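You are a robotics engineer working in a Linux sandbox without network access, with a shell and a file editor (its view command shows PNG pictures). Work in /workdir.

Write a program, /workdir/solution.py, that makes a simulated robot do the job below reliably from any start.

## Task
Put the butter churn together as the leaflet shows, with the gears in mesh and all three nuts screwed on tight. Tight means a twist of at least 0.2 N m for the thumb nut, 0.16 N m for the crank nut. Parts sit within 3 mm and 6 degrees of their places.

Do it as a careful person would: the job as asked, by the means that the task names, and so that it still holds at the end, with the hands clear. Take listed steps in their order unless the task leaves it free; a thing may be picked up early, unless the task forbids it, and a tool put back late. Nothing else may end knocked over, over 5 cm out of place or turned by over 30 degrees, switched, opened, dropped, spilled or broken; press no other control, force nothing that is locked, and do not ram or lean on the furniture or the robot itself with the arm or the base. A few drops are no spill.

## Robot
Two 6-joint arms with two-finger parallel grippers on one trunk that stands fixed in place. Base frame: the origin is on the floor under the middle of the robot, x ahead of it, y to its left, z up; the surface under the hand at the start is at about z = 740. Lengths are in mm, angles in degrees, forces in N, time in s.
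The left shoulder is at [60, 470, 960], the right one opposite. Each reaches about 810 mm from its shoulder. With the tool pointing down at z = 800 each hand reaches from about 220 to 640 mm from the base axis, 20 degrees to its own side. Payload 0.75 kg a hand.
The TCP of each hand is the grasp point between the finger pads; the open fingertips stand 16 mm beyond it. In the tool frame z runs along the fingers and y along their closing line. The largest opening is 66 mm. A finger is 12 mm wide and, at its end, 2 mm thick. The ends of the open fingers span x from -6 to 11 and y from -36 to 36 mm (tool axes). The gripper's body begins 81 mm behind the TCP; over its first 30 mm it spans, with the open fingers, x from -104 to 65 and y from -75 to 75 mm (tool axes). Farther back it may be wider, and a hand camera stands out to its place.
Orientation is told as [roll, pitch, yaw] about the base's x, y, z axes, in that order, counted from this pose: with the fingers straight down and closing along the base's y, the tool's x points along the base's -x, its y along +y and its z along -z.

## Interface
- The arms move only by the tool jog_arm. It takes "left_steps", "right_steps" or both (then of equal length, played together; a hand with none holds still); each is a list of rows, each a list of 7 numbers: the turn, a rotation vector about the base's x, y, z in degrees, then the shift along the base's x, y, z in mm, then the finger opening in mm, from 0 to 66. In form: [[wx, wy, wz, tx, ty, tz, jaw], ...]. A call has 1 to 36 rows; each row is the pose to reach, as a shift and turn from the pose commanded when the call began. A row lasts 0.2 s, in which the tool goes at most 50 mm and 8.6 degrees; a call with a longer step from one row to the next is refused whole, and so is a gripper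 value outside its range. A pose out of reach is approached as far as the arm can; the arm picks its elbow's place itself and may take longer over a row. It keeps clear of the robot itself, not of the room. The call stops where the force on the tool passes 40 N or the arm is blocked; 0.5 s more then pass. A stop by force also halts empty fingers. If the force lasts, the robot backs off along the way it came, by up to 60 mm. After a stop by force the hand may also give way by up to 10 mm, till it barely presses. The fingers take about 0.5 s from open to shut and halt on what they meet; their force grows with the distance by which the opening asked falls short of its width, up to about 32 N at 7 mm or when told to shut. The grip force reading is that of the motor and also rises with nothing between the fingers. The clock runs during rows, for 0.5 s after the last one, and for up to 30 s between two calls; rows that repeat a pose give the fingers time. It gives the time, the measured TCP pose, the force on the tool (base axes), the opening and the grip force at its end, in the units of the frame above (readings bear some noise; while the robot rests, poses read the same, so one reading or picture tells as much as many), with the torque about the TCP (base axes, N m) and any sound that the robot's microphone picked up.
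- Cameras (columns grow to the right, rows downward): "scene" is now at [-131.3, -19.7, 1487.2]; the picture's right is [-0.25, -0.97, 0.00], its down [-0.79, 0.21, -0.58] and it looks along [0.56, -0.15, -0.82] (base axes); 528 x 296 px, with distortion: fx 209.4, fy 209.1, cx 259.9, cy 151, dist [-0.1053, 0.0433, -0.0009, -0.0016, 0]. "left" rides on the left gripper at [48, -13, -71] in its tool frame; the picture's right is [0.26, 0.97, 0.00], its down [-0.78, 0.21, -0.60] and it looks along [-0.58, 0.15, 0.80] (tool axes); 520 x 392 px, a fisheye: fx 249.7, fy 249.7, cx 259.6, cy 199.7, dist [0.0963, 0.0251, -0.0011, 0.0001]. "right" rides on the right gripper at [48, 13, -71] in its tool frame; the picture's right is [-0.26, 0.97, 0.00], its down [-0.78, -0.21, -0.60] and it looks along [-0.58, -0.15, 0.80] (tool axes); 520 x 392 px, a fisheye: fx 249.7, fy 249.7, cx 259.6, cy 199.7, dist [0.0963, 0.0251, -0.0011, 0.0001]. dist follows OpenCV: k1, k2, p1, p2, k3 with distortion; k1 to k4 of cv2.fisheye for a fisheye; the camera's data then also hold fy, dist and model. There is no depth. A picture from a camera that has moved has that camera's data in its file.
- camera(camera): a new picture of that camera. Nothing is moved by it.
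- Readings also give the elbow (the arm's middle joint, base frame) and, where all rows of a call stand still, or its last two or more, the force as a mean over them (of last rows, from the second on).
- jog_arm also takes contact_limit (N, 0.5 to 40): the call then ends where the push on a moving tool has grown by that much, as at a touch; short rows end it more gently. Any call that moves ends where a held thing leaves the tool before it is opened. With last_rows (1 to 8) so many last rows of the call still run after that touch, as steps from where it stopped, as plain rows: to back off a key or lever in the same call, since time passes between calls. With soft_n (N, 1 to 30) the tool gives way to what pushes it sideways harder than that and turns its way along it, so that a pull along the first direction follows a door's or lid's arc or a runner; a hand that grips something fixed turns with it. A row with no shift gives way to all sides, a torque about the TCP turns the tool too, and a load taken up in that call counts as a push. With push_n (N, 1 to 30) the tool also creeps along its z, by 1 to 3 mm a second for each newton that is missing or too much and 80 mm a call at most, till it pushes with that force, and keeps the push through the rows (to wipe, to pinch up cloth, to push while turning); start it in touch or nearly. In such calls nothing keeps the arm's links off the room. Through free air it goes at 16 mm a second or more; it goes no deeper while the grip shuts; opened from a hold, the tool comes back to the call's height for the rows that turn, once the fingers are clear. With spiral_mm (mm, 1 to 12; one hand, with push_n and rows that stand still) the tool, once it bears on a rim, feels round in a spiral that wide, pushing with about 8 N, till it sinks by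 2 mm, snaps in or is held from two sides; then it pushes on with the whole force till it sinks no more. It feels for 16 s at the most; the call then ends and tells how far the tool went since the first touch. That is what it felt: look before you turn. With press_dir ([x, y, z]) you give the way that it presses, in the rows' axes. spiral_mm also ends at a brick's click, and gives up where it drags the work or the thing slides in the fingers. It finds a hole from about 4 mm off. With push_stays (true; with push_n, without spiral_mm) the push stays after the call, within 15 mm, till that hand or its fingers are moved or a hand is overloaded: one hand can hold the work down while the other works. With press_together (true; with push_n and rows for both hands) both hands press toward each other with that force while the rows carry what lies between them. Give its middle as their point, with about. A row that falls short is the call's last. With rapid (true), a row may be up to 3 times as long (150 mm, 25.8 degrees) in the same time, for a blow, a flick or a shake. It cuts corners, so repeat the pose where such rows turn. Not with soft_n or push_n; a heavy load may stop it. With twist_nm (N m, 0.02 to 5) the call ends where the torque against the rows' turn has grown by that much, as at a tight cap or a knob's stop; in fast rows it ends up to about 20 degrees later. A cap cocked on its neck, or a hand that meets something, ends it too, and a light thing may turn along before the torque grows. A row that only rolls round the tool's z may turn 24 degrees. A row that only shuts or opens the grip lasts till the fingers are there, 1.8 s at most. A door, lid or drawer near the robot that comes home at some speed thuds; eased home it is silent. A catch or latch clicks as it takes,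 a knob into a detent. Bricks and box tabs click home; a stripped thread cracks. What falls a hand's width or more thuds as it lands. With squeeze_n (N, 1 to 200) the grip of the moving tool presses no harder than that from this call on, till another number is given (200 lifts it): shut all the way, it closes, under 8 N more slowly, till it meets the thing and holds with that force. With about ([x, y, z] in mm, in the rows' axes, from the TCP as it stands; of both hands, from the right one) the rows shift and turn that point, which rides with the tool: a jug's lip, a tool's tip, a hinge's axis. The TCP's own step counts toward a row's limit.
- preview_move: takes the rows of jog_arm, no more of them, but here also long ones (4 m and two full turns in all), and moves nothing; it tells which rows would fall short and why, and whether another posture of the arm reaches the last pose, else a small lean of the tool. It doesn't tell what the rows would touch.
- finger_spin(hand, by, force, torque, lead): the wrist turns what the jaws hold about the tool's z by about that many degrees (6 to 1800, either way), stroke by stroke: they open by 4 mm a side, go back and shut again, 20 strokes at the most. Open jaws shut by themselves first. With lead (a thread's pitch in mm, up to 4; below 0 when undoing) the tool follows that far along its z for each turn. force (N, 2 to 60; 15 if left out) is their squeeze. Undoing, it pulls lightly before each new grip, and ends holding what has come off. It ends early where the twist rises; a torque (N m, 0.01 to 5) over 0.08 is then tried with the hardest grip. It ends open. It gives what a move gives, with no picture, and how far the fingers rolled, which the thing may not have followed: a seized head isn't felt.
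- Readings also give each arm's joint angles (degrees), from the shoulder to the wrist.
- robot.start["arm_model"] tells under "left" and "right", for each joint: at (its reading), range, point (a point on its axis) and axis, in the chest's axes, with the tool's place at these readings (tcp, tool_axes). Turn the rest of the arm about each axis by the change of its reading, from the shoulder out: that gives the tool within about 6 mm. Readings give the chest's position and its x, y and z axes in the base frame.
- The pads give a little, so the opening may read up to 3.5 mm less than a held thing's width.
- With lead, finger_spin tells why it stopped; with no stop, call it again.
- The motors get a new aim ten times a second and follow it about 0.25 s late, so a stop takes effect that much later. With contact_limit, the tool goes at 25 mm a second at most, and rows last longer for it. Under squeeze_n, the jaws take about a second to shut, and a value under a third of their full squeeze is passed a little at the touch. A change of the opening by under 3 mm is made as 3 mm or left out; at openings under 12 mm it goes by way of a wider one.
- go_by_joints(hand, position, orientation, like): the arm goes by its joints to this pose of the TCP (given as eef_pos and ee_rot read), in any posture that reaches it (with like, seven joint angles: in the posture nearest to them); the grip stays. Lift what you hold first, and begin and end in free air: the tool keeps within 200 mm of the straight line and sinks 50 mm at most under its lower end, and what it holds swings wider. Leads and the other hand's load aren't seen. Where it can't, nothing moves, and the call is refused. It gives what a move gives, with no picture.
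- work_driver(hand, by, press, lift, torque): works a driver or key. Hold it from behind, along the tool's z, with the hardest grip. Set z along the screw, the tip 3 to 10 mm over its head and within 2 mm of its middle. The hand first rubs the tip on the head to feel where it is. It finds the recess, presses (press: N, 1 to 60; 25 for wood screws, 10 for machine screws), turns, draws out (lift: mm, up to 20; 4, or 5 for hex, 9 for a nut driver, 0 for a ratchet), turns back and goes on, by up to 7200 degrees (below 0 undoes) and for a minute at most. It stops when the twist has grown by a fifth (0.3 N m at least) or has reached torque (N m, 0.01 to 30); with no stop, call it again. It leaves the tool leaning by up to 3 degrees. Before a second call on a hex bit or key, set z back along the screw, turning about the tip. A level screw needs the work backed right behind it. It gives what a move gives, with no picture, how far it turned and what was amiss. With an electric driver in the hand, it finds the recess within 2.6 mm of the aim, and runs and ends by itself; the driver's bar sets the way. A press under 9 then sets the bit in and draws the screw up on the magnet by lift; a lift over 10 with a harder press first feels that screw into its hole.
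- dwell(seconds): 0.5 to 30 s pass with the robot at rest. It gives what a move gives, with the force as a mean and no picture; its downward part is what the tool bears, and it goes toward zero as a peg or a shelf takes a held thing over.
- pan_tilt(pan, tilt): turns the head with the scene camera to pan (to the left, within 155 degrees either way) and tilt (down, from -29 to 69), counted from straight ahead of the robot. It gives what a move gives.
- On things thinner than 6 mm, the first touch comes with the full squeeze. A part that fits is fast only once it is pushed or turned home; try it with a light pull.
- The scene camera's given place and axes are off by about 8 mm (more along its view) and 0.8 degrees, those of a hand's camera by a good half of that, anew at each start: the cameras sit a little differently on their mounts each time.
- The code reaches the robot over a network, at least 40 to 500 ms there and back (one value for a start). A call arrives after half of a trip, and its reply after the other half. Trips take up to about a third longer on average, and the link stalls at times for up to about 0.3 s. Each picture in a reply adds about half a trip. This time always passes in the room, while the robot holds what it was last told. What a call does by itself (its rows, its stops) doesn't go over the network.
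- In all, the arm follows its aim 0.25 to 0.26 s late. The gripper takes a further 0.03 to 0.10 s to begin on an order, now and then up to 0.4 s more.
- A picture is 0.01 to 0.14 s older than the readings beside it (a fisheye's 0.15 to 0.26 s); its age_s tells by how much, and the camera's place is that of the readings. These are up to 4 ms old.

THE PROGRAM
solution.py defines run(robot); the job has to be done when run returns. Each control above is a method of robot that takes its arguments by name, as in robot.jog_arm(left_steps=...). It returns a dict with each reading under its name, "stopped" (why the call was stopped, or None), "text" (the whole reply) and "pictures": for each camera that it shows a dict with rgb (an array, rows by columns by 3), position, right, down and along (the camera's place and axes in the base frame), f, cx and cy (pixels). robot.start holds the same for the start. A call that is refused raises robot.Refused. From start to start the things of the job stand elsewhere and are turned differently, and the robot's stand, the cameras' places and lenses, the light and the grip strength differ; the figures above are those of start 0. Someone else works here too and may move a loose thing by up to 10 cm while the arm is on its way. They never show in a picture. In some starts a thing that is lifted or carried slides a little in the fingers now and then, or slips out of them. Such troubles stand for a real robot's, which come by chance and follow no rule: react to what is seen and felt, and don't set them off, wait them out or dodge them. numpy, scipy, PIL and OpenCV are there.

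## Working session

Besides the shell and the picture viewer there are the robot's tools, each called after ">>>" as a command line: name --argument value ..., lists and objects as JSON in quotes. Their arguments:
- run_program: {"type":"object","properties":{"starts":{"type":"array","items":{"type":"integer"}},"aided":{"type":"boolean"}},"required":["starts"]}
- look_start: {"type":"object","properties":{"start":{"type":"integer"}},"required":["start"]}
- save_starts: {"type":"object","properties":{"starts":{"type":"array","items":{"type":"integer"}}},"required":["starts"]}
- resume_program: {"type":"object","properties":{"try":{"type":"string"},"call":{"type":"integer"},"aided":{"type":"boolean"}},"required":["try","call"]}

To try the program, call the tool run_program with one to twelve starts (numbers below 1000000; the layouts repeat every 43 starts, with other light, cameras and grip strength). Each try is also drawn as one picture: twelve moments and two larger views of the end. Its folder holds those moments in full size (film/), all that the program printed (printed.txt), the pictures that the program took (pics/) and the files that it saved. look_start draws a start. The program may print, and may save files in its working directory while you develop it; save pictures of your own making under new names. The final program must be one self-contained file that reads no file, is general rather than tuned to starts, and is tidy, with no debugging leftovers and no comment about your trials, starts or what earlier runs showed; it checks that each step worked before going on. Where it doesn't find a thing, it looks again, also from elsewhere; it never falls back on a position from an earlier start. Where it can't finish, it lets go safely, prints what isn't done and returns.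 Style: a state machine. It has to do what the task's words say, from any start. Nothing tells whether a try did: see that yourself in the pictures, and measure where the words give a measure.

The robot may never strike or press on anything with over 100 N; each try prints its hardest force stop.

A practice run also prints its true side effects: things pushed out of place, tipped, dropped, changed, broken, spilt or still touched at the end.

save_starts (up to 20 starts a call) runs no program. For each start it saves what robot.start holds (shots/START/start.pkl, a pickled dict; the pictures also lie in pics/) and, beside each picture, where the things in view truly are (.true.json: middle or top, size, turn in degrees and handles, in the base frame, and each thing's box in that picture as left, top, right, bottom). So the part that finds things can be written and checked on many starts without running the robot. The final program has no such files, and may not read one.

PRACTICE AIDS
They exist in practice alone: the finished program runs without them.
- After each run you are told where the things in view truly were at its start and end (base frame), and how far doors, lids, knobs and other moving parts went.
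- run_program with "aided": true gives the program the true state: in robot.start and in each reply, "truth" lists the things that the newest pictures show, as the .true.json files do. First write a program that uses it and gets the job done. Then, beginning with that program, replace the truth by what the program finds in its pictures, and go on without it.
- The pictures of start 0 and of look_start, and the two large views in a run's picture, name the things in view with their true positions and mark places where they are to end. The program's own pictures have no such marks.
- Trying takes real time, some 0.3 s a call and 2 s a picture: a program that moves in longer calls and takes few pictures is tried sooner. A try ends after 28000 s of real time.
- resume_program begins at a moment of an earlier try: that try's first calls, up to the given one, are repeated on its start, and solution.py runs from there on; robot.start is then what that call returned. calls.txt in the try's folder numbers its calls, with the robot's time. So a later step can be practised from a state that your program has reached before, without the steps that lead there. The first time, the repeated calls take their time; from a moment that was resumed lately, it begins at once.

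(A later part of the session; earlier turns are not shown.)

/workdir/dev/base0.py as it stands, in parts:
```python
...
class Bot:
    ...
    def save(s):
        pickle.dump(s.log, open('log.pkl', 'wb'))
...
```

```bash
cd /workdir/runs/035_start45; sed -n '212,300p' out.txt | cut -c1-190; cd ../../dev; rm -f ../pics/m.png pics/m.png; python3 show.py 035_start45 3 520 373 375 386 397 399 410; ls ../pics/m.png pics/m.png
```

```text
  371 see first thumb nut 0.77/173/2.25 by [-0.4 -1.1 -1.6  0.7  1.  -0. ] err [ 3.3  3.3 -1.3]
== 371 aim second thumb nut t=708.0 real=1372
  373 see frame 0.73/124/1.72 by [ 2.  -1.1 -0.7 -0.2 -1.1 -0.5] err [ 4.3  2.2 -0.7] 0.0
  373 see bridge 0.77/182/2.29 by [-0.7  0.3 -2.5 -0.1 -0.2  0.2] err [ 1.9  3.2 -2.5] 0.7
  373 see bridge 0.75/190/2.22 by [ 0.3  0.3 -0.9 -0.1 -0.3  0.1] err [ 2.2  3.5 -3.5] 0.8
  373 see stud end 0.80/49/2.04 by [-0.6 -0.8 -0.  -0.   0.  -0. ]
== 373 find second thumb nut t=713.3 real=1376
  375 see second thumb nut 0.76/250/1.80 by [ 0.8 -1.8  1.   0.7 -0.3 -0.1] err [-1.1  7.2 14.1] tilt 90
  375 see second thumb nut 0.75/204/1.94 by [ 0.1 -0.2 -0.3  0.1 -0.1 -0. ] err [19.1  4.7 14.2] tilt 90
375 discover second thumb nut [ 678 -376  753] t89 err [-0.9  7.2 13.8] tilt 90
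== 375 pick second thumb nut t=719.1 real=1381
  grasp right second thumb nut at [ 678. -376.  753.] cost 15.5 lean 104 tip 4.5 open 44 world 21 j [18. 53.  6.] room 18.6 stretch 569
  377 see second thumb nut 0.64/250/1.85 by [ 4.1 -1.3  2.7  2.5 -1.5  1.2] err [ 2.   8.8 10. ] tilt 90
  377 see second thumb nut 0.67/194/1.95 by [-0.2  0.1 -0.3  1.6  1.4 -0. ] err [22.   5.3 10.2] tilt 90
  379 see second thumb nut 0.50/252/0.00 BAD by [-2.3  2.5 -1.9  0.4  4.1  0. ] err [ 0.2  9.2 13.5] tilt 90
pick: the second thumb nut is not where it was
== 379 recover second thumb nut t=726.8 real=1386
  380 slide  gap  F [-0.  1. -3.] []
  381 slide  gap  F [ 5. -1. -4.] []
== 381 aim second thumb nut t=730.7 real=1387
  384 see frame 0.72/121/1.83 by [-2.2 -1.7  0.5  0.4 -0.3 -0.1] err [0.8 2.1 0.5] 0.6
  384 see bridge 0.66/199/2.32 by [-1.6 -1.4 -0.1  0.2  0.1 -0.5] err [ 0.5  2.3 -0.1] 0.2
  384 see bridge 0.68/196/2.34 by [ 0.  -0.  -0.2  0.2  0.1  0. ] err [ 0.5  2.3 -0.2] 0.3
  384 see stud end 0.84/49/2.28 by [-0.2  0.5 -0.  -0.   0.   0. ]
== 384 find second thumb nut t=736.8 real=1392
  386 see second thumb nut 0.69/250/1.75 by [-1.2 -0.6 -0.9 -1.7  1.3 -0.1] err [ 1.   7.7 10.5] tilt 90
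  386 see second thumb nut 0.77/202/2.02 by [ 0.  -0.1 -0.2  0.   0.2 -0. ] err [21.   4.9 10.5] tilt 90
386 discover second thumb nut -
== 386 pick second thumb nut t=742.7 real=1397
  grasp right second thumb nut at [ 680. -375.  749.] cost 17.5 lean 104 tip 4.5 open 44 world 21 j [17. 54.  7.] room 15.3 stretch 572
  388 see second thumb nut 0.62/249/1.85 by [ 1.9  0.2  0.9  1.9 -2.   0.6] err [2.1 9.  9.3] tilt 90
  388 see second thumb nut 0.66/193/1.95 by [-0.4  0.5  0.1  1.8  1.2 -0. ] err [21.6  5.2 10. ] tilt 90
  390 see second thumb nut 0.51/252/0.00 BAD by [-2.9  2.7 -2.1 -0.2  5.2  0. ] err [-0.1  9.2 13.3] tilt 90
pick: the second thumb nut is not where it was
== 390 recover second thumb nut t=749.8 real=1402
  391 slide  gap  F [-0.  0. -3.] []
  392 slide  gap  F [ 2.  1. -4.] []
== 392 aim second thumb nut t=753.7 real=1404
  397 see frame 0.75/124/1.86 by [ 0.5 -0.9 -1.8 -0.2  0.9  0.3] err [ 0.2  2.9 -1.8] 0.4
  397 see bridge 0.73/196/2.36 by [ 0.4  0.2 -0.2  0.2 -0.   0.1] err [ 1.   2.4 -0.2] 0.4
  397 see bridge 0.73/195/2.36 by [ 0.   0.  -0.2  0.2  0.   0. ] err [ 1.   2.4 -0.5] 0.4
  397 see stud end 0.86/49/2.31 by [ 0.2  0.1 -0.1 -0.   0.   0. ]
== 397 find second thumb nut t=762.1 real=1409
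  399 see second thumb nut 0.68/250/1.77 by [-1.  -0.9 -0.5 -2.3  1.7 -0. ] err [1.4 7.8 9.3] tilt 90
  399 see second thumb nut 0.76/202/2.00 by [-0.1  0.  -0.2  0.1  0.2 -0. ] err [21.3  5.1  9.6] tilt 90
399 discover second thumb nut -
== 399 pick second thumb nut t=768.0 real=1414
  grasp right second thumb nut at [ 680. -375.  748.] cost 19.5 lean 104 tip 4.5 open 44 world 21 j [17. 53.  7.] room 14.0 stretch 571
  401 see second thumb nut 0.63/249/1.85 by [ 0.4  1.8  0.6 -2.6  1.6 -0. ] err [ 2.2  9.2 10.3] tilt 90
  401 see second thumb nut 0.68/194/1.95 by [-0.6  0.9  0.2  2.4  1.5  0. ] err [21.8  7.3 12. ] tilt 90
  403 see second thumb nut 0.51/249/0.00 BAD by [-0.7  0.9 -0.7  0.9  1.   0. ] err [ 1.5  9.4 11.5] tilt 90
pick: the second thumb nut is not where it was
== 403 recover second thumb nut t=776.2 real=1421
  404 slide  gap  F [ 1. -1. -4.] []
  405 slide  gap  F [ 9.  0. -4.] []
== 405 aim second thumb nut t=780.0 real=1422
  408 see frame 0.72/124/1.80 by [ 0.2 -2.2  1.3  0.4 -0.3  0.3] err [0.7 2.  1.3] 0.6
  408 see bridge 0.70/202/2.33 by [-0.2 -0.1 -0.1  0.2 -0.  -0.1] err [ 0.8  2.3 -0.1] 0.3
  408 see bridge 0.69/199/2.32 by [ 0.  -0.  -0.2  0.2 -0.   0. ] err [ 0.8  2.3 -0.2] 0.3
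  408 see stud end 0.86/49/2.12 by [-0.  -0.3  0.  -0.   0.  -0. ]
== 408 find second thumb nut t=786.1 real=1426
  410 see second thumb nut 0.67/248/1.76 by [-2.9  0.4 -2.3  2.2 -1.8  0. ] err [-0.3  7.7 12.6] tilt 90
  410 see second thumb nut 0.79/202/2.03 by [ 0.1 -0.3 -0.2  0.   0.2 -0. ] err [19.7  5.  12.7] tilt 90
410 discover second thumb nut -
== 410 pick second thumb nut t=791.7 real=1431
  grasp right second thumb nut at [ 679. -375.  752.] cost 21.5 lean 104 tip 4.5 open 44 world 21 j [18. 52.  6.] room 17.2 stretch 568
  412 see second thumb nut 0.63/250/1.88 by [ 3.2 -0.8  2.1  2.9 -2.1  0.3] err [2.  9.1 9.8] tilt 90
  412 see second thumb nut 0.66/195/1.92 by [-0.4  0.5  0.   1.5  1.3 -0. ] err [21.6  5.1 10.7] tilt 90
  414 see second thumb nut 0.52/252/0.00 BAD by [-2.   2.3 -1.3  0.1  5.6  0. ] err [ 0.8  9.5 12.9] tilt 90
pick: the second thumb nut is not where it was
== 414 recover second thumb nut t=799.8 real=1437
../pics/m.pngls: cannot access 'pics/m.png': No such file or directory
```

View /workdir/pics/m.png

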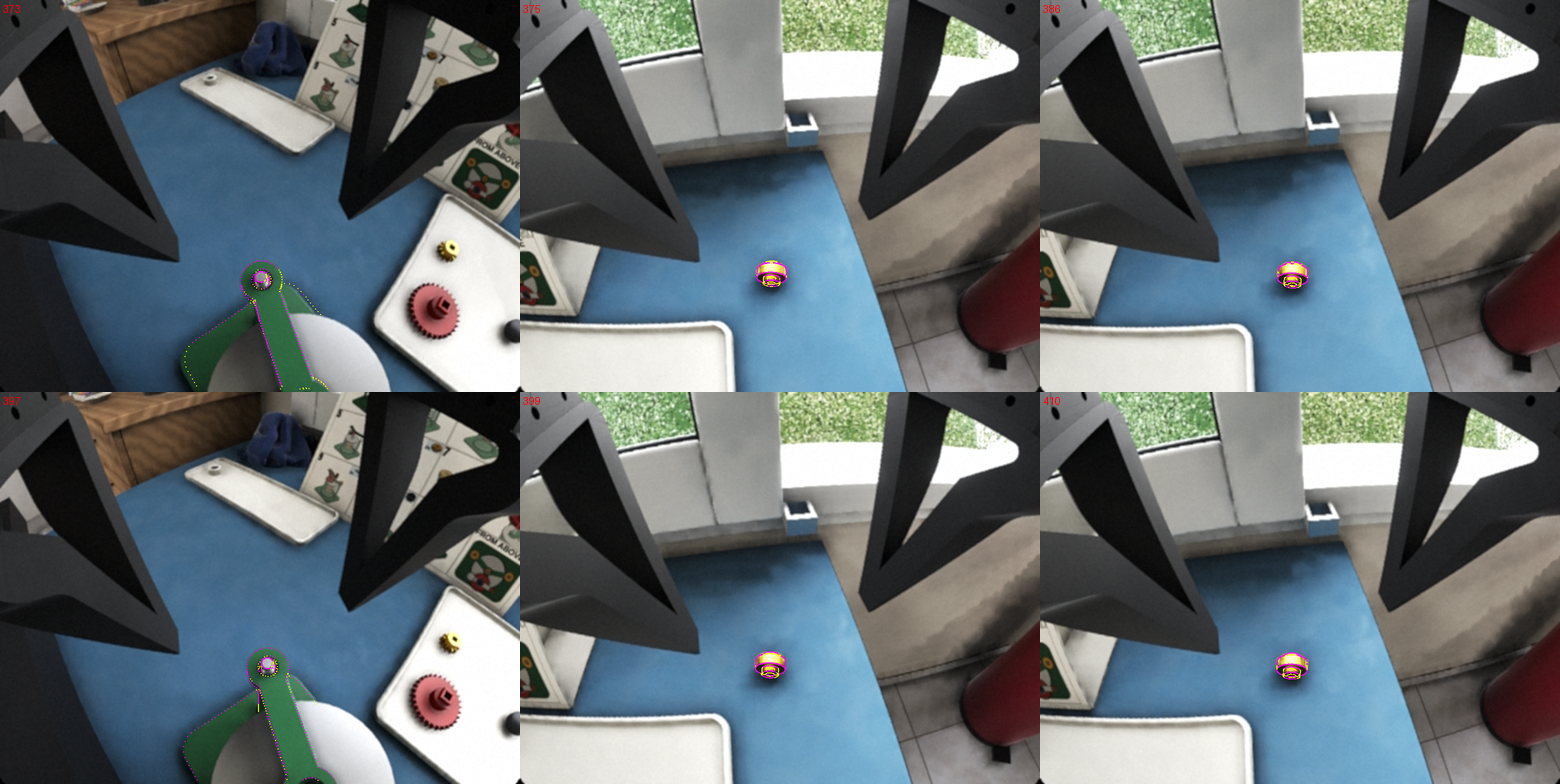

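```bash
cd /workdir; cat src/p3_sight.py; cat dev/show.py
```

```text
# ---------------------------------------------------------------- pictures

class Picture:
    """One camera picture with its lens."""

    def __init__(self, data):
        self.rgb = np.ascontiguousarray(data['rgb'])
        self.image = cv2.GaussianBlur(self.rgb.astype(np.float32), (0, 0), 0.6)
        self.focal = np.array([data['f'], data.get('fy', data['f'])], float)
        self.centre = np.array([data['cx'], data['cy']], float)
        self.dist = np.asarray(data['dist'], float)
        self.fisheye = data['model'] == 'fisheye'
        axes = np.array([data['right'], data['down'], data['along']], float).T
        self.told = pose(data['position'], Rotation.from_matrix(axes).as_matrix())
        self.size = np.array(self.rgb.shape[1::-1])
        self.free = np.ones(self.rgb.shape[:2], np.uint8)
        self.maps = {}

    def project(self, points):
        """Pixels of points given in the camera's axes."""
        x, y, z = np.moveaxis(np.asarray(points, float), -1, 0)
        k = self.dist
        if self.fisheye:
            r = np.hypot(x, y) + 1e-12
            t = np.minimum(np.arctan2(r, z), 1.6)
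            t2 = t * t
            scale = t * (1 + t2 * (k[0] + t2 * (k[1] + t2 * (k[2] + t2 * k[3])))) / r
            flat = np.stack([x * scale, y * scale], -1)
        else:
            x, y = x / np.maximum(z, 1e-3), y / np.maximum(z, 1e-3)
            r2 = x * x + y * y
            scale = 1 + r2 * (k[0] + r2 * (k[1] + r2 * k[4]))
            flat = np.stack([x * scale + 2 * k[2] * x * y + k[3] * (r2 + 2 * x * x),
                             y * scale + k[2] * (r2 + 2 * y * y) + 2 * k[3] * x * y], -1)
        return flat * self.focal + self.centre

    def rays(self, pixels):
        flat = ((np.asarray(pixels, float) - self.centre) / self.focal).reshape(-1, 1, 2)
        undo = cv2.fisheye.undistortPoints if self.fisheye else cv2.undistortPoints
        flat = undo(flat, np.eye(3), self.dist).reshape(-1, 2)
        return unit(np.c_[flat, np.ones(len(flat))])

    def shows(self, pixels, border=3):
        inside = ((pixels > border) & (pixels < self.size - 1 - border)).all(-1)
        spots = np.clip(np.round(pixels).astype(int), 0, self.size - 1)
        return inside & (self.free[spots[..., 1], spots[..., 0]] > 0)

    def sample(self, pixels, image=None):
        grid = pixels.astype(np.float32).reshape(len(pixels), -1, 2)
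        values = cv2.remap(self.image if image is None else image, grid[..., 0], grid[..., 1],
                           cv2.INTER_LINEAR, borderMode=cv2.BORDER_REPLICATE)
        return values.reshape(pixels.shape[:-1] + values.shape[2:])

    def normals(self, points, directions):
        pixels = self.project(points)
        along = self.project(points + 0.05 * directions) - pixels
        along /= np.linalg.norm(along, axis=-1, keepdims=True) + 1e-12
        return pixels, np.stack([-along[..., 1], along[..., 0]], -1)

    def edge_table(self, pixels, normals, reach, lines):
        """For each half pixel across each point: the offset and strength of the likeliest edge near there."""
        offsets = np.arange(-reach - 1.0, reach + 1.01, 0.5, dtype=np.float32)
        along = np.c_[normals[:, 1], -normals[:, 0]]
        line = pixels[:, None] + offsets[None, :, None] * normals[:, None]
        before, middle, after = (self.sample(line + k * along[:, None]) for k in (-0.8, 0, 0.8))
        profile = (before + middle + after) / 3
        slope = np.linalg.norm(profile[:, 2:] - profile[:, :-2], axis=-1)
        if lines.any():
            grey = profile[lines].mean(-1)
            slope[lines] = 3 * (cv2.GaussianBlur(grey, (15, 1), 4) - cv2.GaussianBlur(grey, (5, 1), 1))[:, 1:-1]
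        askew = np.linalg.norm(after - before, axis=-1)[:, 2:-2] / 1.6
        left, top, right = slope[:, :-2], slope[:, 1:-1], slope[:, 2:]
        offsets = offsets[2:-2]
        strength = ((top >= left) & (top > right) & (top > 2.5)) * top ** 3 / (top ** 2 + 2 * askew ** 2 + 1e-6)
        exact = offsets + 0.25 * np.clip((left - right) / np.minimum(left - 2 * top + right, -1e-6), -1, 1)
        nearness = 1 / (1 + (offsets[:, None] - offsets) ** 2)
        best = ((strength / (strength + 8))[:, None, :] * nearness).argmax(2)
        return np.take_along_axis(exact, best, 1), np.take_along_axis(strength, best, 1)

    def grain(self, blur):
        """Map of the edges' directions, as the cosine and sine of twice their normal's angle."""
        if blur not in self.maps:
            smooth = cv2.GaussianBlur(self.image, (0, 0), 0.7)
            gx, gy = cv2.Sobel(smooth, -1, 1, 0) / 8, cv2.Sobel(smooth, -1, 0, 1) / 8
            xx, xy, yy = (gx * gx).sum(2), (gx * gy).sum(2), (gy * gy).sum(2)
            field = np.dstack([xx - yy, 2 * xy]) * (self.free / (xx + yy + 16))[..., None]
            self.maps[blur] = cv2.GaussianBlur(field, (0, 0), blur)
        return self.maps[blur]

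    def tint(self, colour, blur):
        """Map from 0 to 1 of how well each pixel has the colour."""
        if (colour, blur) not in self.maps:
            match = np.clip(colour(*np.moveaxis(self.image, -1, 0)), 0, 1)
            self.maps[colour, blur] = cv2.GaussianBlur(match, (0, 0), blur)
        return self.maps[colour, blur]

    def mask(self, shape, T):
        """Marks what a near shape covers."""
        covered = np.zeros_like(self.free)
        for solid in shape.solids:
            corners = np.vstack([solid.low, solid.high])
            points = np.vstack([a + np.linspace(0, 1, 7)[:, None] * (corners - a)[:, None] for a in corners])
            pixels = np.clip(self.project(apply(T, points.reshape(-1, 3))), -2000, 2000)
            cv2.fillConvexPoly(covered, cv2.convexHull(np.round(pixels).astype(np.int32)), 1)
        self.free = 1 - cv2.dilate(covered, np.ones((5, 5), np.uint8))
        self.maps = {}


# ---------------------------------------------------------------- fitting shapes to pictures
# Poses are in the camera's axes here; a doubt is the covariance of a step in the shape's own axes.

PROBE = 0.01
PROBES = [nudge(step) for step in PROBE * np.eye(6)]


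def outline(picture, shape, T, screens=(), whole=False):
    """The shape's edge points that should show, with their directions and tags."""
    eye = inv(T)[:3, 3]
    points, directions, tags = shape.edges(eye)
    keep = np.ones(len(points), bool) if whole else picture.shows(picture.project(apply(T, points)))
    keep[keep] = ~shape.hides(points[keep], eye)
    for other, U in screens:
        keep[keep] = ~other.hides(apply(inv(U) @ T, points[keep]), inv(U)[:3, 3])
    return points[keep], directions[keep], tags[keep]


def contour_sides(shape, T, points, directions):
    """For each edge point: 1 or -1 where the shape fills only that side of it, else 0."""
    eye = inv(T)[:3, 3]
    across = unit(np.cross(points - eye, directions))
    filled = [shape.hides(eye + 4 * (points + side * across - eye), eye, 0) for side in (0.7, -0.7)]
    return filled[0].astype(int) - filled[1]


def sketch(picture, shape, T, screens, count):
    """A sample of the shape's edge points, with their directions and the sides on which its colour lies."""
    points, directions, tags = outline(picture, shape, T, screens, whole=True)
    chosen = np.random.default_rng(0).permutation(len(points))[:count]
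    points, directions = points[chosen], directions[chosen]
    return points, directions, contour_sides(shape, T, points, directions) * shape.painted(tags[chosen])


def likeness(picture, pixels, normals, sides, colour, blur, edges=1.0):
    """For each point: how well the picture shows an edge there, with the colour on its filled side."""
    field = picture.sample(pixels, picture.grain(blur))
    nx, ny = normals[..., 0], normals[..., 1]
    match = edges * (field[..., 0] * (nx * nx - ny * ny) + field[..., 1] * 2 * nx * ny) * np.sqrt(blur)
    if colour:
        tint, gap = picture.tint(colour, blur), (1 + blur) * normals
        ahead, behind = picture.sample(pixels + gap, tint), picture.sample(pixels - gap, tint)
        match = match + 1.5 * sides * (ahead - behind) + 0.15 * (sides == 0) * (ahead + behind)
    return match * picture.shows(pixels)


def hunt(picture, shape, colour, T, doubt, screens=(), tries=150, edges=1.0):
    """The pose within the doubt at which the shape's edges and colour match best."""
    random = np.random.default_rng(0)
    values, axes = np.linalg.eigh(doubt)
    scale = axes * np.sqrt(values)
    middle, width, merit = np.zeros(6), np.eye(6), 0.0
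    for round_ in range(12):
        if round_ % 4 == 0:
            points, directions, sides = sketch(picture, shape, T @ nudge(scale @ middle), screens, 160)
            if len(points) < 8:
                return T, 0.0
        draws = middle + random.standard_normal((tries, 6)) @ width.T
        draws[0] = middle
        steps = draws @ scale.T
        turns = T[:3, :3] @ Rotation.from_rotvec(steps[:, 3:], degrees=True).as_matrix()
        placed = points @ turns.transpose(0, 2, 1) + apply(T, steps[:, :3])[:, None]
        pixels, normals = picture.normals(placed, directions @ turns.transpose(0, 2, 1))
        scatter = np.sqrt(np.mean(((pixels - pixels[0]) * normals).sum(-1) ** 2))
        blur = min((1, 2, 4, 8), key=lambda b: abs(np.log(b * 3 / (scatter + 0.1))))
        merits = likeness(picture, pixels, normals, sides, colour, blur, edges).mean(1) - 0.003 * (draws ** 2).sum(1)
        elite = draws[np.argsort(-merits)[:max(10, tries // 12)]]
        width = np.linalg.cholesky(0.45 * width @ width.T + 0.55 * np.cov(elite.T))
        middle, merit = elite.mean(0), float(merits.max())
    return T @ nudge(scale @ middle), merit


def sweep(picture, shape, colour, spots, lies, count=5):
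    """The likeliest poses of a shape in the base frame, among these poses moved onto these spots."""
    view, spots = inv(picture.camera), np.c_[spots, np.zeros(len(spots))]
    best, cells = np.full((len(spots), 2), -1.0), np.unique(spots // 120, axis=0, return_inverse=True)[1].ravel()
    for cell, (index, lie) in itertools.product(np.unique(cells), enumerate(lies)):
        members = np.flatnonzero(cells == cell)
        if colour and shape.radius < 100:
            hearts = picture.project(apply(view, apply(lie, shape.heart) + spots[members]))
            members = members[picture.sample(hearts[None], picture.tint(colour, 4))[0] > 0.1]
        if not len(members):
            continue
        middle = spots[members].mean(0)
        T = view @ shifted(lie, middle)
        points, directions, sides = sketch(picture, shape, T, (), 90)
        placed = apply(T, points)
        normals = picture.normals(placed, directions @ T[:3, :3].T)[1]
        pixels = picture.project(placed + ((spots[members] - middle) @ view[:3, :3].T)[:, None])
        merits = likeness(picture, pixels, normals, sides, colour, 2).mean(1)
        better = merits > best[members, 0]
        best[members[better]] = np.c_[merits, np.full(len(merits), index)][better]
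    found = []
    while len(found) < count and len(best) and best[:, 0].max() > 0.25:
        k = best[:, 0].argmax()
        found.append((best[k, 0], shifted(lies[int(best[k, 1])], spots[k])))
        best[np.linalg.norm(spots - spots[k], axis=1) < 10 + shape.radius / 3, 0] = -1
    return found


class Fit:
    """A shape drawn onto a picture's edges, from a start that is near the truth."""

    def __init__(self, picture, shape, start, expected, doubt, screens=(), contour=False):
        self.expected, self.belief = expected, np.linalg.inv(doubt)
        self.pose, self.support, self.count, self.merit, self.weights = start, 0.0, 0, 0.0, np.zeros((6, 6))
        self.random = np.random.default_rng(0)
        for limit, stages in ((300, ((12, 3.0), (8, 1.5))), (900, ((4, 0), (4, 0)))):
            self.points, self.directions, self.tags = outline(picture, shape, self.pose, screens)
            if contour and len(self.points):
                self.keep(contour_sides(shape, self.pose, self.points, self.directions) != 0)
            if len(self.points) < 12:
                return
            self.keep(self.random.permutation(len(self.points))[:limit])
            for reach, scatter in stages:
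                self.draw(picture, reach, scatter)
        self.count = len(self.points)
        self.matched = (self.strength > 5) & (np.abs(self.offsets) < 0.9)
        self.support = float(self.matched.mean())

    def keep(self, chosen):
        self.points, self.directions, self.tags = self.points[chosen], self.directions[chosen], self.tags[chosen]

    def draw(self, picture, reach, scatter):
        """Lets many poses, scattered by so many pixels, sink onto the edges, and takes the best."""
        T, count = self.pose, len(self.points)
        self.pixels, normals = picture.normals(apply(T, self.points), self.directions @ T[:3, :3].T)
        moved = picture.project(np.array([apply(T @ step, self.points) for step in PROBES]))
        slopes = ((moved - self.pixels) * normals).sum(-1) / PROBE
        squares = (slopes[:, None] * slopes).reshape(36, count).T
        places, strengths = picture.edge_table(self.pixels, normals, reach, self.tags == 'line')
        astray, share = step_of(inv(T) @ self.expected), min(1, 80 / count)
        soft = np.linalg.cholesky(np.linalg.inv(6 * slopes @ slopes.T / count + self.belief * scatter ** 2 + 1e-9 * np.eye(6)))
        steps = np.zeros((1, 6))
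        for width in (scatter, scatter / 2) if scatter else (0,):
            if width:
                steps = np.vstack([steps, np.resize(steps, (60, 6)) + width * self.random.standard_normal((60, 6)) @ soft.T])
            for kernel in np.geomspace(max(width * 0.7, 1), 0.8, 9):
                shifts = steps @ slopes
                cells = np.arange(count), np.clip(np.round(2 * (shifts + reach)).astype(int), 0, places.shape[1] - 1)
                offsets, strength = places[cells] - shifts, strengths[cells]
                clear = share * strength / (strength + 8)
                merits = (clear * np.exp(-offsets ** 2)).sum(1) - 0.15 * ((astray - steps) @ self.belief * (astray - steps)).sum(1)
                weight = 4 * clear / (1 + (offsets / kernel) ** 2) ** 2
                weights = (weight @ squares).reshape(-1, 6, 6)
                pull = (weight * offsets) @ slopes.T + (astray - steps) @ self.belief
                steps = steps + 1.5 * np.linalg.solve(weights + self.belief, pull[..., None])[..., 0]
            order = np.argsort(-merits)
            steps = steps[order[:5]]
        self.pose, self.merit, self.weights = T @ nudge(steps[0]), float(merits[order[0]]), weights[order[0]]
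        self.offsets, self.strength = offsets[order[0]], strength[order[0]]
# usage: show.py run cols size [zoom] calls...
from lib import *
import glob
_files={}
def load_pic(run,n,side=None):
    if run not in _files:
        calls=[e['n'] for e in load_log(run)['log'] if e['name']=='camera']
        fs=sorted(glob.glob(f'/workdir/runs/{run}/pics/*.json'),key=lambda f:int(os.path.basename(f).split('_')[0]))
        fs=[f[:-5] for f in fs if not f.endswith('.true.json')]
        _files[run]=dict(zip(calls,fs[-len(calls):]))
    f=_files[run][n]
    d=json.load(open(f+'.json')); d['rgb']=np.array(Image.open(f+'.png').convert('RGB')); return Picture(d)
def load_log(run): return pickle.load(open(f'/workdir/runs/{run}/log.pkl','rb'))
if __name__=='__main__':
    run,cols,size=sys.argv[1],int(sys.argv[2]),int(sys.argv[3]); L=load_log(run); S={s['n']:s for s in L['shots']}; ims=[]
    args=sys.argv[4:]
    if len(args)==1 and '-' in args[0]:
        a,b=args[0].split('-'); z=''.join(c for c in b if c.isalpha()); b=b.rstrip('zrZ'); args=[f'{n}{z}' for n in S if int(a)<=n<=int(b)]
    for a in args:
        n=int(a.rstrip('zrZ')); s=S[n]; p=load_pic(run,n,s['side']); F=[f for _,_,f in s['fits'] if 'pixels' in f]
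        items=[]
        if 'r' not in a:
            for f in F:
                good=(f['strength']>5)&(np.abs(f['offsets'])<.9); items+=[(f['pixels'][good],'magenta'),(f['pixels'][~good],'yellow')]
        if 'z' in a.lower():
            if F and 'z' in a: uv=F[0]['pixels']; m=(uv.min(0)+uv.max(0))/2; h=np.ptp(uv,axis=0).max()/2+15
            else: m=p.project(apply(inv(s['mount']),(0,0,20))); h=100
            im=draw(p,items,int(np.ceil(size/2/h)),(*(m-h),*(m+h))).resize((size,size),Image.LANCZOS)
        else: im=draw(p,items,2).resize((size,size*392//520),Image.LANCZOS)
        ImageDraw.Draw(im).text((3,3),str(n),fill='red'); ims.append(im)
    grid(ims,cols)
```

```bash
cd /workdir/dev; rm -f ../pics/m.png; python3 show.py 035_start45 3 450 375z 377z 379z 375zr 377zr 379zr
```

```text
(no output)
```

View /workdir/pics/m.png

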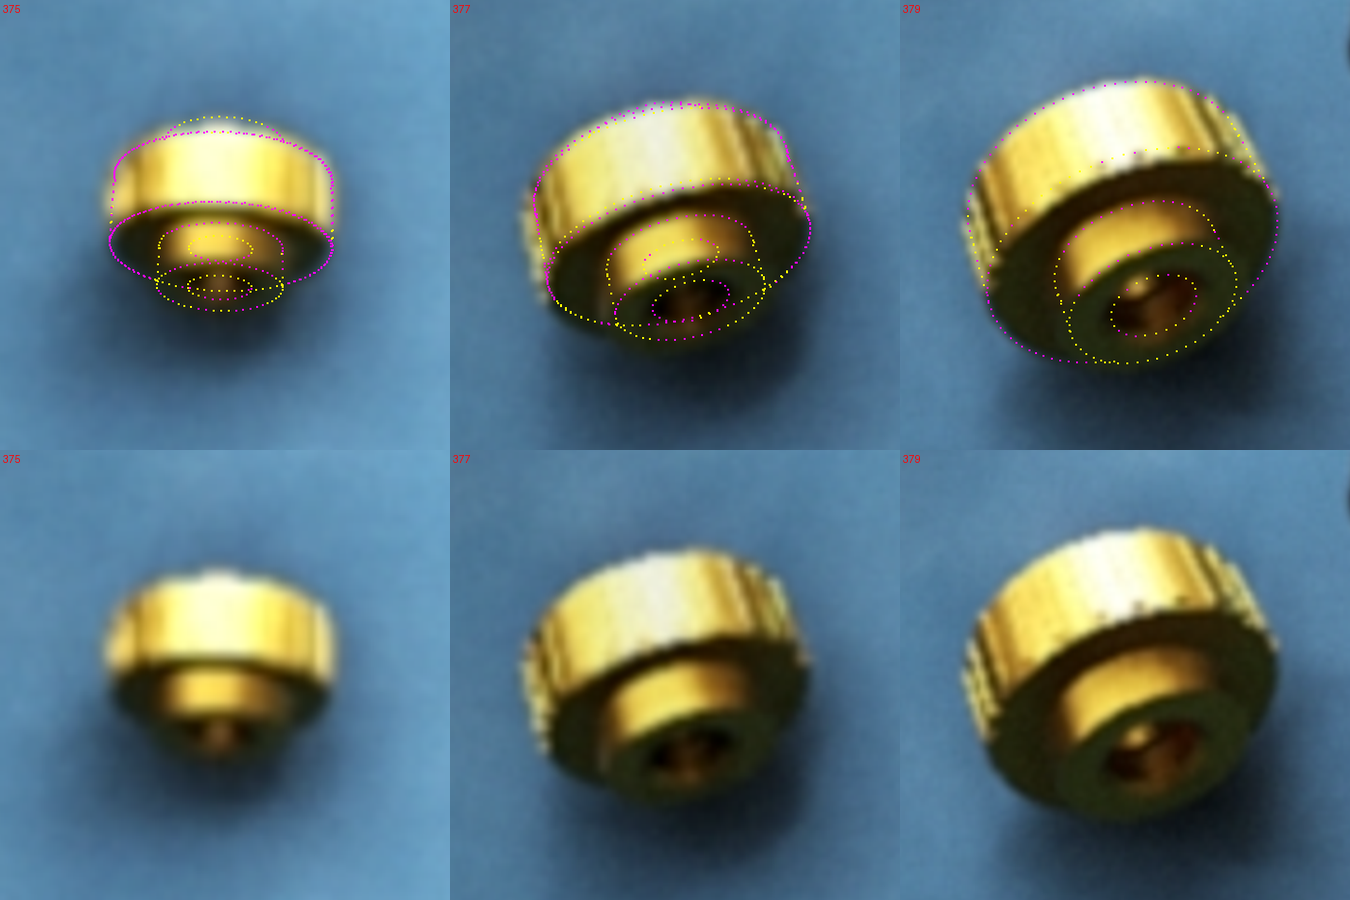

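```bash
cd /workdir/runs; for r in 035_start46 035_start58; do echo $r; awk '/aim crank nut/{f=1} f' $r/out.txt | cut -c1-150 | grep -v "see frame\|see bridge\|see large" | head -62; done
```

```text
035_start46
== 570 aim crank nut t=1047.2 real=1638
== 572 find crank nut t=1050.1 real=1641
  574 see crank nut 0.81/224/2.63 by [-0.3 -0.6 -1.4  0.  -0.1 -0. ] err [ 0.7 -2.7 -1.4]
== 574 pick crank nut t=1055.5 real=1644
  grasp right crank nut at [ 493. -255.  746.] cost 0.0 lean 0 tip 7.5 open 40 world 0 j [-1. 54.  2.] room 8.1 stretch 484
  576 see crank nut 0.90/221/2.41 by [-0.4  0.2  0.2 -0.  -0.1  0.2] err [ 0.3 -2.5  0.2]
  578 see crank nut 0.89/221/2.44 by [-0.3  0.   0.5 -0.   0.1 -0. ] err [ 0.1 -2.5  0.7]
  582 clasp crank nut 24.8 (24.7) force 33.3
  584 see crank nut* 0.86/140/2.66 by [ 0.4  0.1 -0.1 -0.6  1.1  0. ] err [ 0.4 -3.   0.6]
  584 see crank nut* 0.89/140/2.69 by [ 0.4  0.1 -0.2 -0.6  1.   0. ] err [ 0.4 -3.   0.6]
  584 see crank nut* 0.87/140/2.67 by [ 0.4  0.1  6.8 -0.5  1.1  0. ] err [ 0.4 -2.9  0.6]
== 584 put_on crank nut t=1069.4 real=1653
  seat (-42.6,-0.0,170.2 yaw -146.0 tilt 0.0) held [ -0.7  -0.  -23.1  -0.3   1.8 -26.9]
  587 see crank nut* 0.55/142/0.00 BAD by [ 0.1  0.3 -1.4 -0.1  1.4 -0. ] err [ 2.1 -1.8  0.1] tilt 2
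  587 see crank nut* 0.54/142/0.00 BAD by [ 0.2  0.3 -1.5 -0.2  1.4 -0. ] err [ 2.  -1.8 -0. ] tilt 2
  587 see crank nut* 0.54/142/0.00 BAD by [ 0.2  0.3  5.5 -0.2  1.4 -0. ] err [ 2.  -1.8 -0. ] tilt 2
  589 see crank nut* 0.54/139/0.00 BAD by [ 0.   0.3 -1.2  0.1  1.4 -0. ] err [ 2.4 -2.  -0.4]
  589 see crank nut* 0.55/139/1.06 by [ 0.1  0.3 -1.3 -0.1  1.4 -0. ] err [ 2.3 -2.  -0.5]
  589 see crank nut* 0.72/128/1.40 by [  2.5   2.2   8.8  10.9 -24.2   0.6] err [ 0.9 -4.8  2.6]
  593 see crank nut* 0.63/122/1.43 by [ 0.1  0.  -1.4 -0.5 -0.8 -0.4] err [ 2.6 -2.2  7.2] tilt 24
  594 dip [  0.1  -0.1 -10.3] gap [ 0.1 -1.6 -8.3  0.2 -1.4  0.7] F [-2. -4.  7.] []
  595 see crank nut* 0.55/127/1.58 by [-0.   0.  -1.2 -0.5 -0.3 -0.4] err [ 2.8 -2.7  7.5] tilt 24
  596 peck [ 0.  -1.2 -0. ] gap [-0.3 -0.9 -8.   0.1 -1.1  0.8] F [ 0. -0.  6.] []
  597 see crank nut* 0.61/127/1.72 by [-0.1  0.1 -1.4 -0.2 -0.1  0.9] err [ 3.2 -2.4  6.9] tilt 24
  598 !! None ['heard: thud, thud, thud']
  598 roll 309 j5 157 twist -0.112 dz -7.39 open 24.1 
  599 see crank nut* 0.65/127/1.57 by [-2.4 -2.2  4.6 -0.6 -0.   0. ] err [ 7.2 -3.9  3.9] tilt 33
  600 roll -308 j5 -150 twist 0.105 dz -0.21 open 24.1 
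put_on: the thread of the crank nut did not take
== 600 recover crank nut t=1118.2 real=1699
  601 slide  gap  F [-1. -0. -4.] []
  602 slide  gap [ -2.   -1.5 -21.2   0.7  -1.5   1.6] F [-0. -1. -4.] []
== 602 put_on crank nut t=1122.0 real=1701
  seat None held [ -2.3  -0.1 -18.5   4.1 -24.4 -26. ]
== 602 set_aside crank nut t=1122.0 real=1701
  spot (280.0,-240.0,735.0 yaw 0.0 tilt 0.0) tool lean 25 joints [ 42.  36. 107.   8.  62.  11.] 8s
  608 see crank nut* 0.63/129/1.77 by [-2.1 -2.   0.2 -0.8 -0.7  0.3] err [ 0.3 -0.7  2.9] tilt 40
  610 dip [ 0.   0.  -9.6] gap  F [-5. -4. 14.] []
  611 dip [ 0.   0.  -4.6] gap  F [-6. -5. 17.] []
== 614 aim crank nut t=1160.2 real=1734
aim: the churn is not where it was
== 618 recover crank nut t=1167.3 real=1739
  619 slide  gap  F [ 1. -0. -4.] []
  620 slide  gap  F [-0.  0. -4.] []
== 620 locate crank nut t=1172.4 real=1740
locate: the frame was not seen in one place throughout
== 648 recover crank nut t=1235.4 real=1781
  649 slide  gap  F [-1.  0. -3.] []
  650 slide  gap  F [-0.  0. -4.] []
== 650 locate crank nut t=1239.9 real=1783
locate: the frame was not seen in one place throughout
== 673 recover crank nut t=1293.8 real=1819
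035_start58
== 547 aim crank nut t=1096.9 real=1615
== 549 find crank nut t=1099.8 real=1618
  551 see crank nut 0.80/224/2.48 by [-1.3 -0.4 -2.4 -0.  -0.1  0.3] err [-2.4 -5.  -2.4]
== 551 pick crank nut t=1106.2 real=1622
  grasp right crank nut at [ 492. -400.  746.] cost 0.0 lean 0 tip 7.5 open 40 world 0 j [ 4. 46.  0.] room 15.1 stretch 437
  553 see crank nut 0.95/221/2.61 by [-0.6  0.8  0.  -0.  -0.   0. ] err [-3.  -4.3  0. ]
  555 see crank nut 0.88/222/2.40 by [-0.1  0.4  0.3  0.   0.   0. ] err [-3.1 -3.9  0.3]
  559 clasp crank nut 24.9 (24.7) force 22.9
  561 see crank nut* 0.93/134/2.23 by [ 0.9  0.1 -0.   0.   1.   0. ] err [-3.3 -3.7  0.3]
  561 see crank nut* 0.93/134/2.23 by [ 0.9  0.1 -0.1  0.   1.  -0. ] err [-3.3 -3.7  0.3]
  561 see crank nut* 0.93/134/2.23 by [0.9 0.1 6.9 0.1 1.  0. ] err [-3.3 -3.7  0.2]
== 561 put_on crank nut t=1121.6 real=1632
  seat (-43.3,0.8,170.2 yaw 120.8 tilt 0.0) held [ -0.2   0.1 -23.1   0.5   1.3  -7.9]
  564 see crank nut* 0.76/135/1.69 by [-0.1 -0.1 -0.2 -0.5  0.2  0. ] err [ 0.8 -4.3  2.2] tilt 2
  564 see crank nut* 0.77/136/1.70 by [-0.1 -0.1 -0.3 -0.5  0.2  0. ] err [ 0.7 -4.3  2.1] tilt 2
  564 see crank nut* 0.74/136/1.66 by [-0.  -0.1  6.7 -0.6  0.1  0. ] err [ 0.7 -4.2  2. ] tilt 2
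  566 see crank nut* 0.78/135/1.71 by [-0.2 -0.  -0.1 -0.4  0.2  0. ] err [ 0.1 -4.6  2.2]
  569 see crank nut* 0.60/135/1.37 by [-0.3 -0.   0.1 -0.2  0.3  0. ] err [ 0.9 -3.9  2.6] tilt 2
  569 see crank nut* 0.60/135/1.38 by [-0.2 -0.1 -0.  -0.2  0.3  0. ] err [ 0.9 -3.8  2.5] tilt 2
  569 see crank nut* 0.60/136/1.56 by [  2.9   0.3   7.8   2.  -24.9   1.3] err [-1.  -1.4  3.3] tilt 2
  570 dip [  2.4  -1.2 -10.8] gap [  1.9  -1.8  -6.7 -18.9 -14.9  -1.2] F [-5. -7.  4.] []
  571 see crank nut* 0.52/131/0.00 BAD by [ 0.5 -0.1 -1.1 -0.3 -0.5 -0.1] err [-1.9 -1.   1.5]
  571 see crank nut* 0.39/152/0.00 BAD by [-6.7 -0.  -6.5 -1.6  2.3 -1. ] err [-0.  -4.9 -6.4]
  571 see crank nut* 0.39/154/0.00 BAD by [-6.8 -0.1  0.2 -1.7  2.6 -0.9] err [ 0.  -4.8 -6.7]
  572 peck [ 1.5 -1.3  0. ] gap [ -1.1  -0.7  -6.9 -18.8 -14.2  -1.5] F [-4. -4.  5.] []
  573 see crank nut* 0.62/128/1.39 by [ 0.3  0.3 -0.1 -1.1 -0.7 -0.7] err [-1.9 -1.6  2.5]
  573 see crank nut* 0.32/161/0.00 BAD by [-4.4  2.1 -4.3 -1.3  1.1 -1.3] err [-2.2 -5.  -3.1]
  573 see crank nut* 0.38/163/0.00 BAD by [-4.6  2.1  2.4 -1.1  2.1 -1.1] err [-2.2 -5.1 -3.5]
  574 roll 222 j5 157 twist -0.168 dz -1.27 open 24.9 
  575 see crank nut* 0.86/126/2.19 by [ 1.   0.4 -0.5 -0.8 -2.6 -0.2] err [ 0.3 -7.8  2.2]
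  576 roll -221 j5 -63 twist 0.097 dz 0.23 open 24.8 
put_on: the thread of the crank nut did not take
== 576 recover crank nut t=1161.1 real=1676
  577 slide  gap  F [-0.  0. -4.] []
  578 slide  gap [  0.4  -1.  -28.6 -21.5 -14.7  -0.6] F [ 0.  1. -4.] []
== 578 put_on crank nut t=1165.3 real=1680
  seat None held [  3.9   0.3 -22.4  -0.1 -26.2  -7. ]
== 578 set_aside crank nut t=1165.3 real=1680
  spot (340.0,-240.0,735.0 yaw 30.0 tilt 0.0) tool lean 26 joints [37. 41. 93.  6. 71. -0.] 10s
  583 see crank nut* 0.97/125/2.82 by [ 0.7  0.1  0.6 -2.6 -1.6 -1.6] err [-1.7 -3.8  6.8] tilt 26
  585 dip [  0.    0.  -11.9] gap  F [-1.  0. 22.] []
  586 dip [ 0.   0.  -7.8] gap  F [-5. -2. 18.] []
  587 dip [ 0.   0.  -5.5] gap  F [-1. -0. 18.] []
== 590 aim crank nut t=1200.9 real=1712
== 594 find crank nut t=1208.4 real=1720
  596 see crank nut 0.80/224/2.06 by [-2.  -1.1 -0.5  0.1  0.1 -1.4] err [-1.2 -4.1 -0.5]
== 596 pick crank nut t=1213.4 real=1723
  grasp right crank nut at [ 338. -240.  740.] cost 0.3 lean 0 tip 7.5 open 40 world 0 j [ 4. 36. 15.] room 12.3 stretch 361
  598 see crank nut 0.69/221/1.91 by [-0.8  1.2  0.7  0.  -0.   0. ] err [-2.5 -3.5  0.7]
  600 see crank nut 0.00/221/0.00 BAD by [-2.6  6.5 -0.5  0.1  0.1  0.1] err [ 62.2 -30.    0.2]
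pick: the crank nut is not where it was
== 600 recover crank nut t=1219.4 real=1727
  601 slide  gap  F [ 2. -1. -3.] []
  602 slide  gap  F [ 1. -1. -5.] []
== 602 aim crank nut t=1223.9 real=1728
== 609 find crank nut t=1235.0 real=1737
  611 see crank nut 0.11/224/0.00 BAD by [ 20.6 -18.    1.4  -0.1  -0.1  -0. ] err [ 94.2 -40.5   2.1]
611 discover crank nut [ 267 -210  748] t12 err [-1.6 -5.1  7.8]
== 611 pick crank nut t=1240.0 real=1746
  grasp right crank nut at [ 267. -210.  748.] cost 1.9 lean 0 tip 7.5 open 40 world 12 j [25. 22. 35.] room 13.5 stretch 297
  613 see crank nut 0.73/220/2.00 by [-0.3  1.5 -5.6 -7.4 -3.1 -0.1] err [-2.  -2.4  2.7]
  615 see crank nut 0.83/213/1.91 by [  2.   -1.7  -1.6 -10.3 -13.5  -0.1] err [ 0.2 -3.9  1.1]
```

```bash
cd /workdir/dev; rm -f ../pics/m.png; python3 show.py 035_start46 3 420 584z 587z 589z 584zr 587zr 589zr; cp ../pics/m.png ../pics/m1.png;  python3 show.py 035_start58 3 420 561z 566z 569z 561zr 566zr 569zr; python3 -c "
from PIL import Image
a,b=Image.open('../pics/m1.png'),Image.open('../pics/m.png'); c=Image.new('RGB',(a.width,a.height*2)); c.paste(a,(0,0)); c.paste(b,(0,a.height)); c.resize((a.width*3//4,a.height*3//2)).save('../pics/m.png')"
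```

```text
(no output)
```

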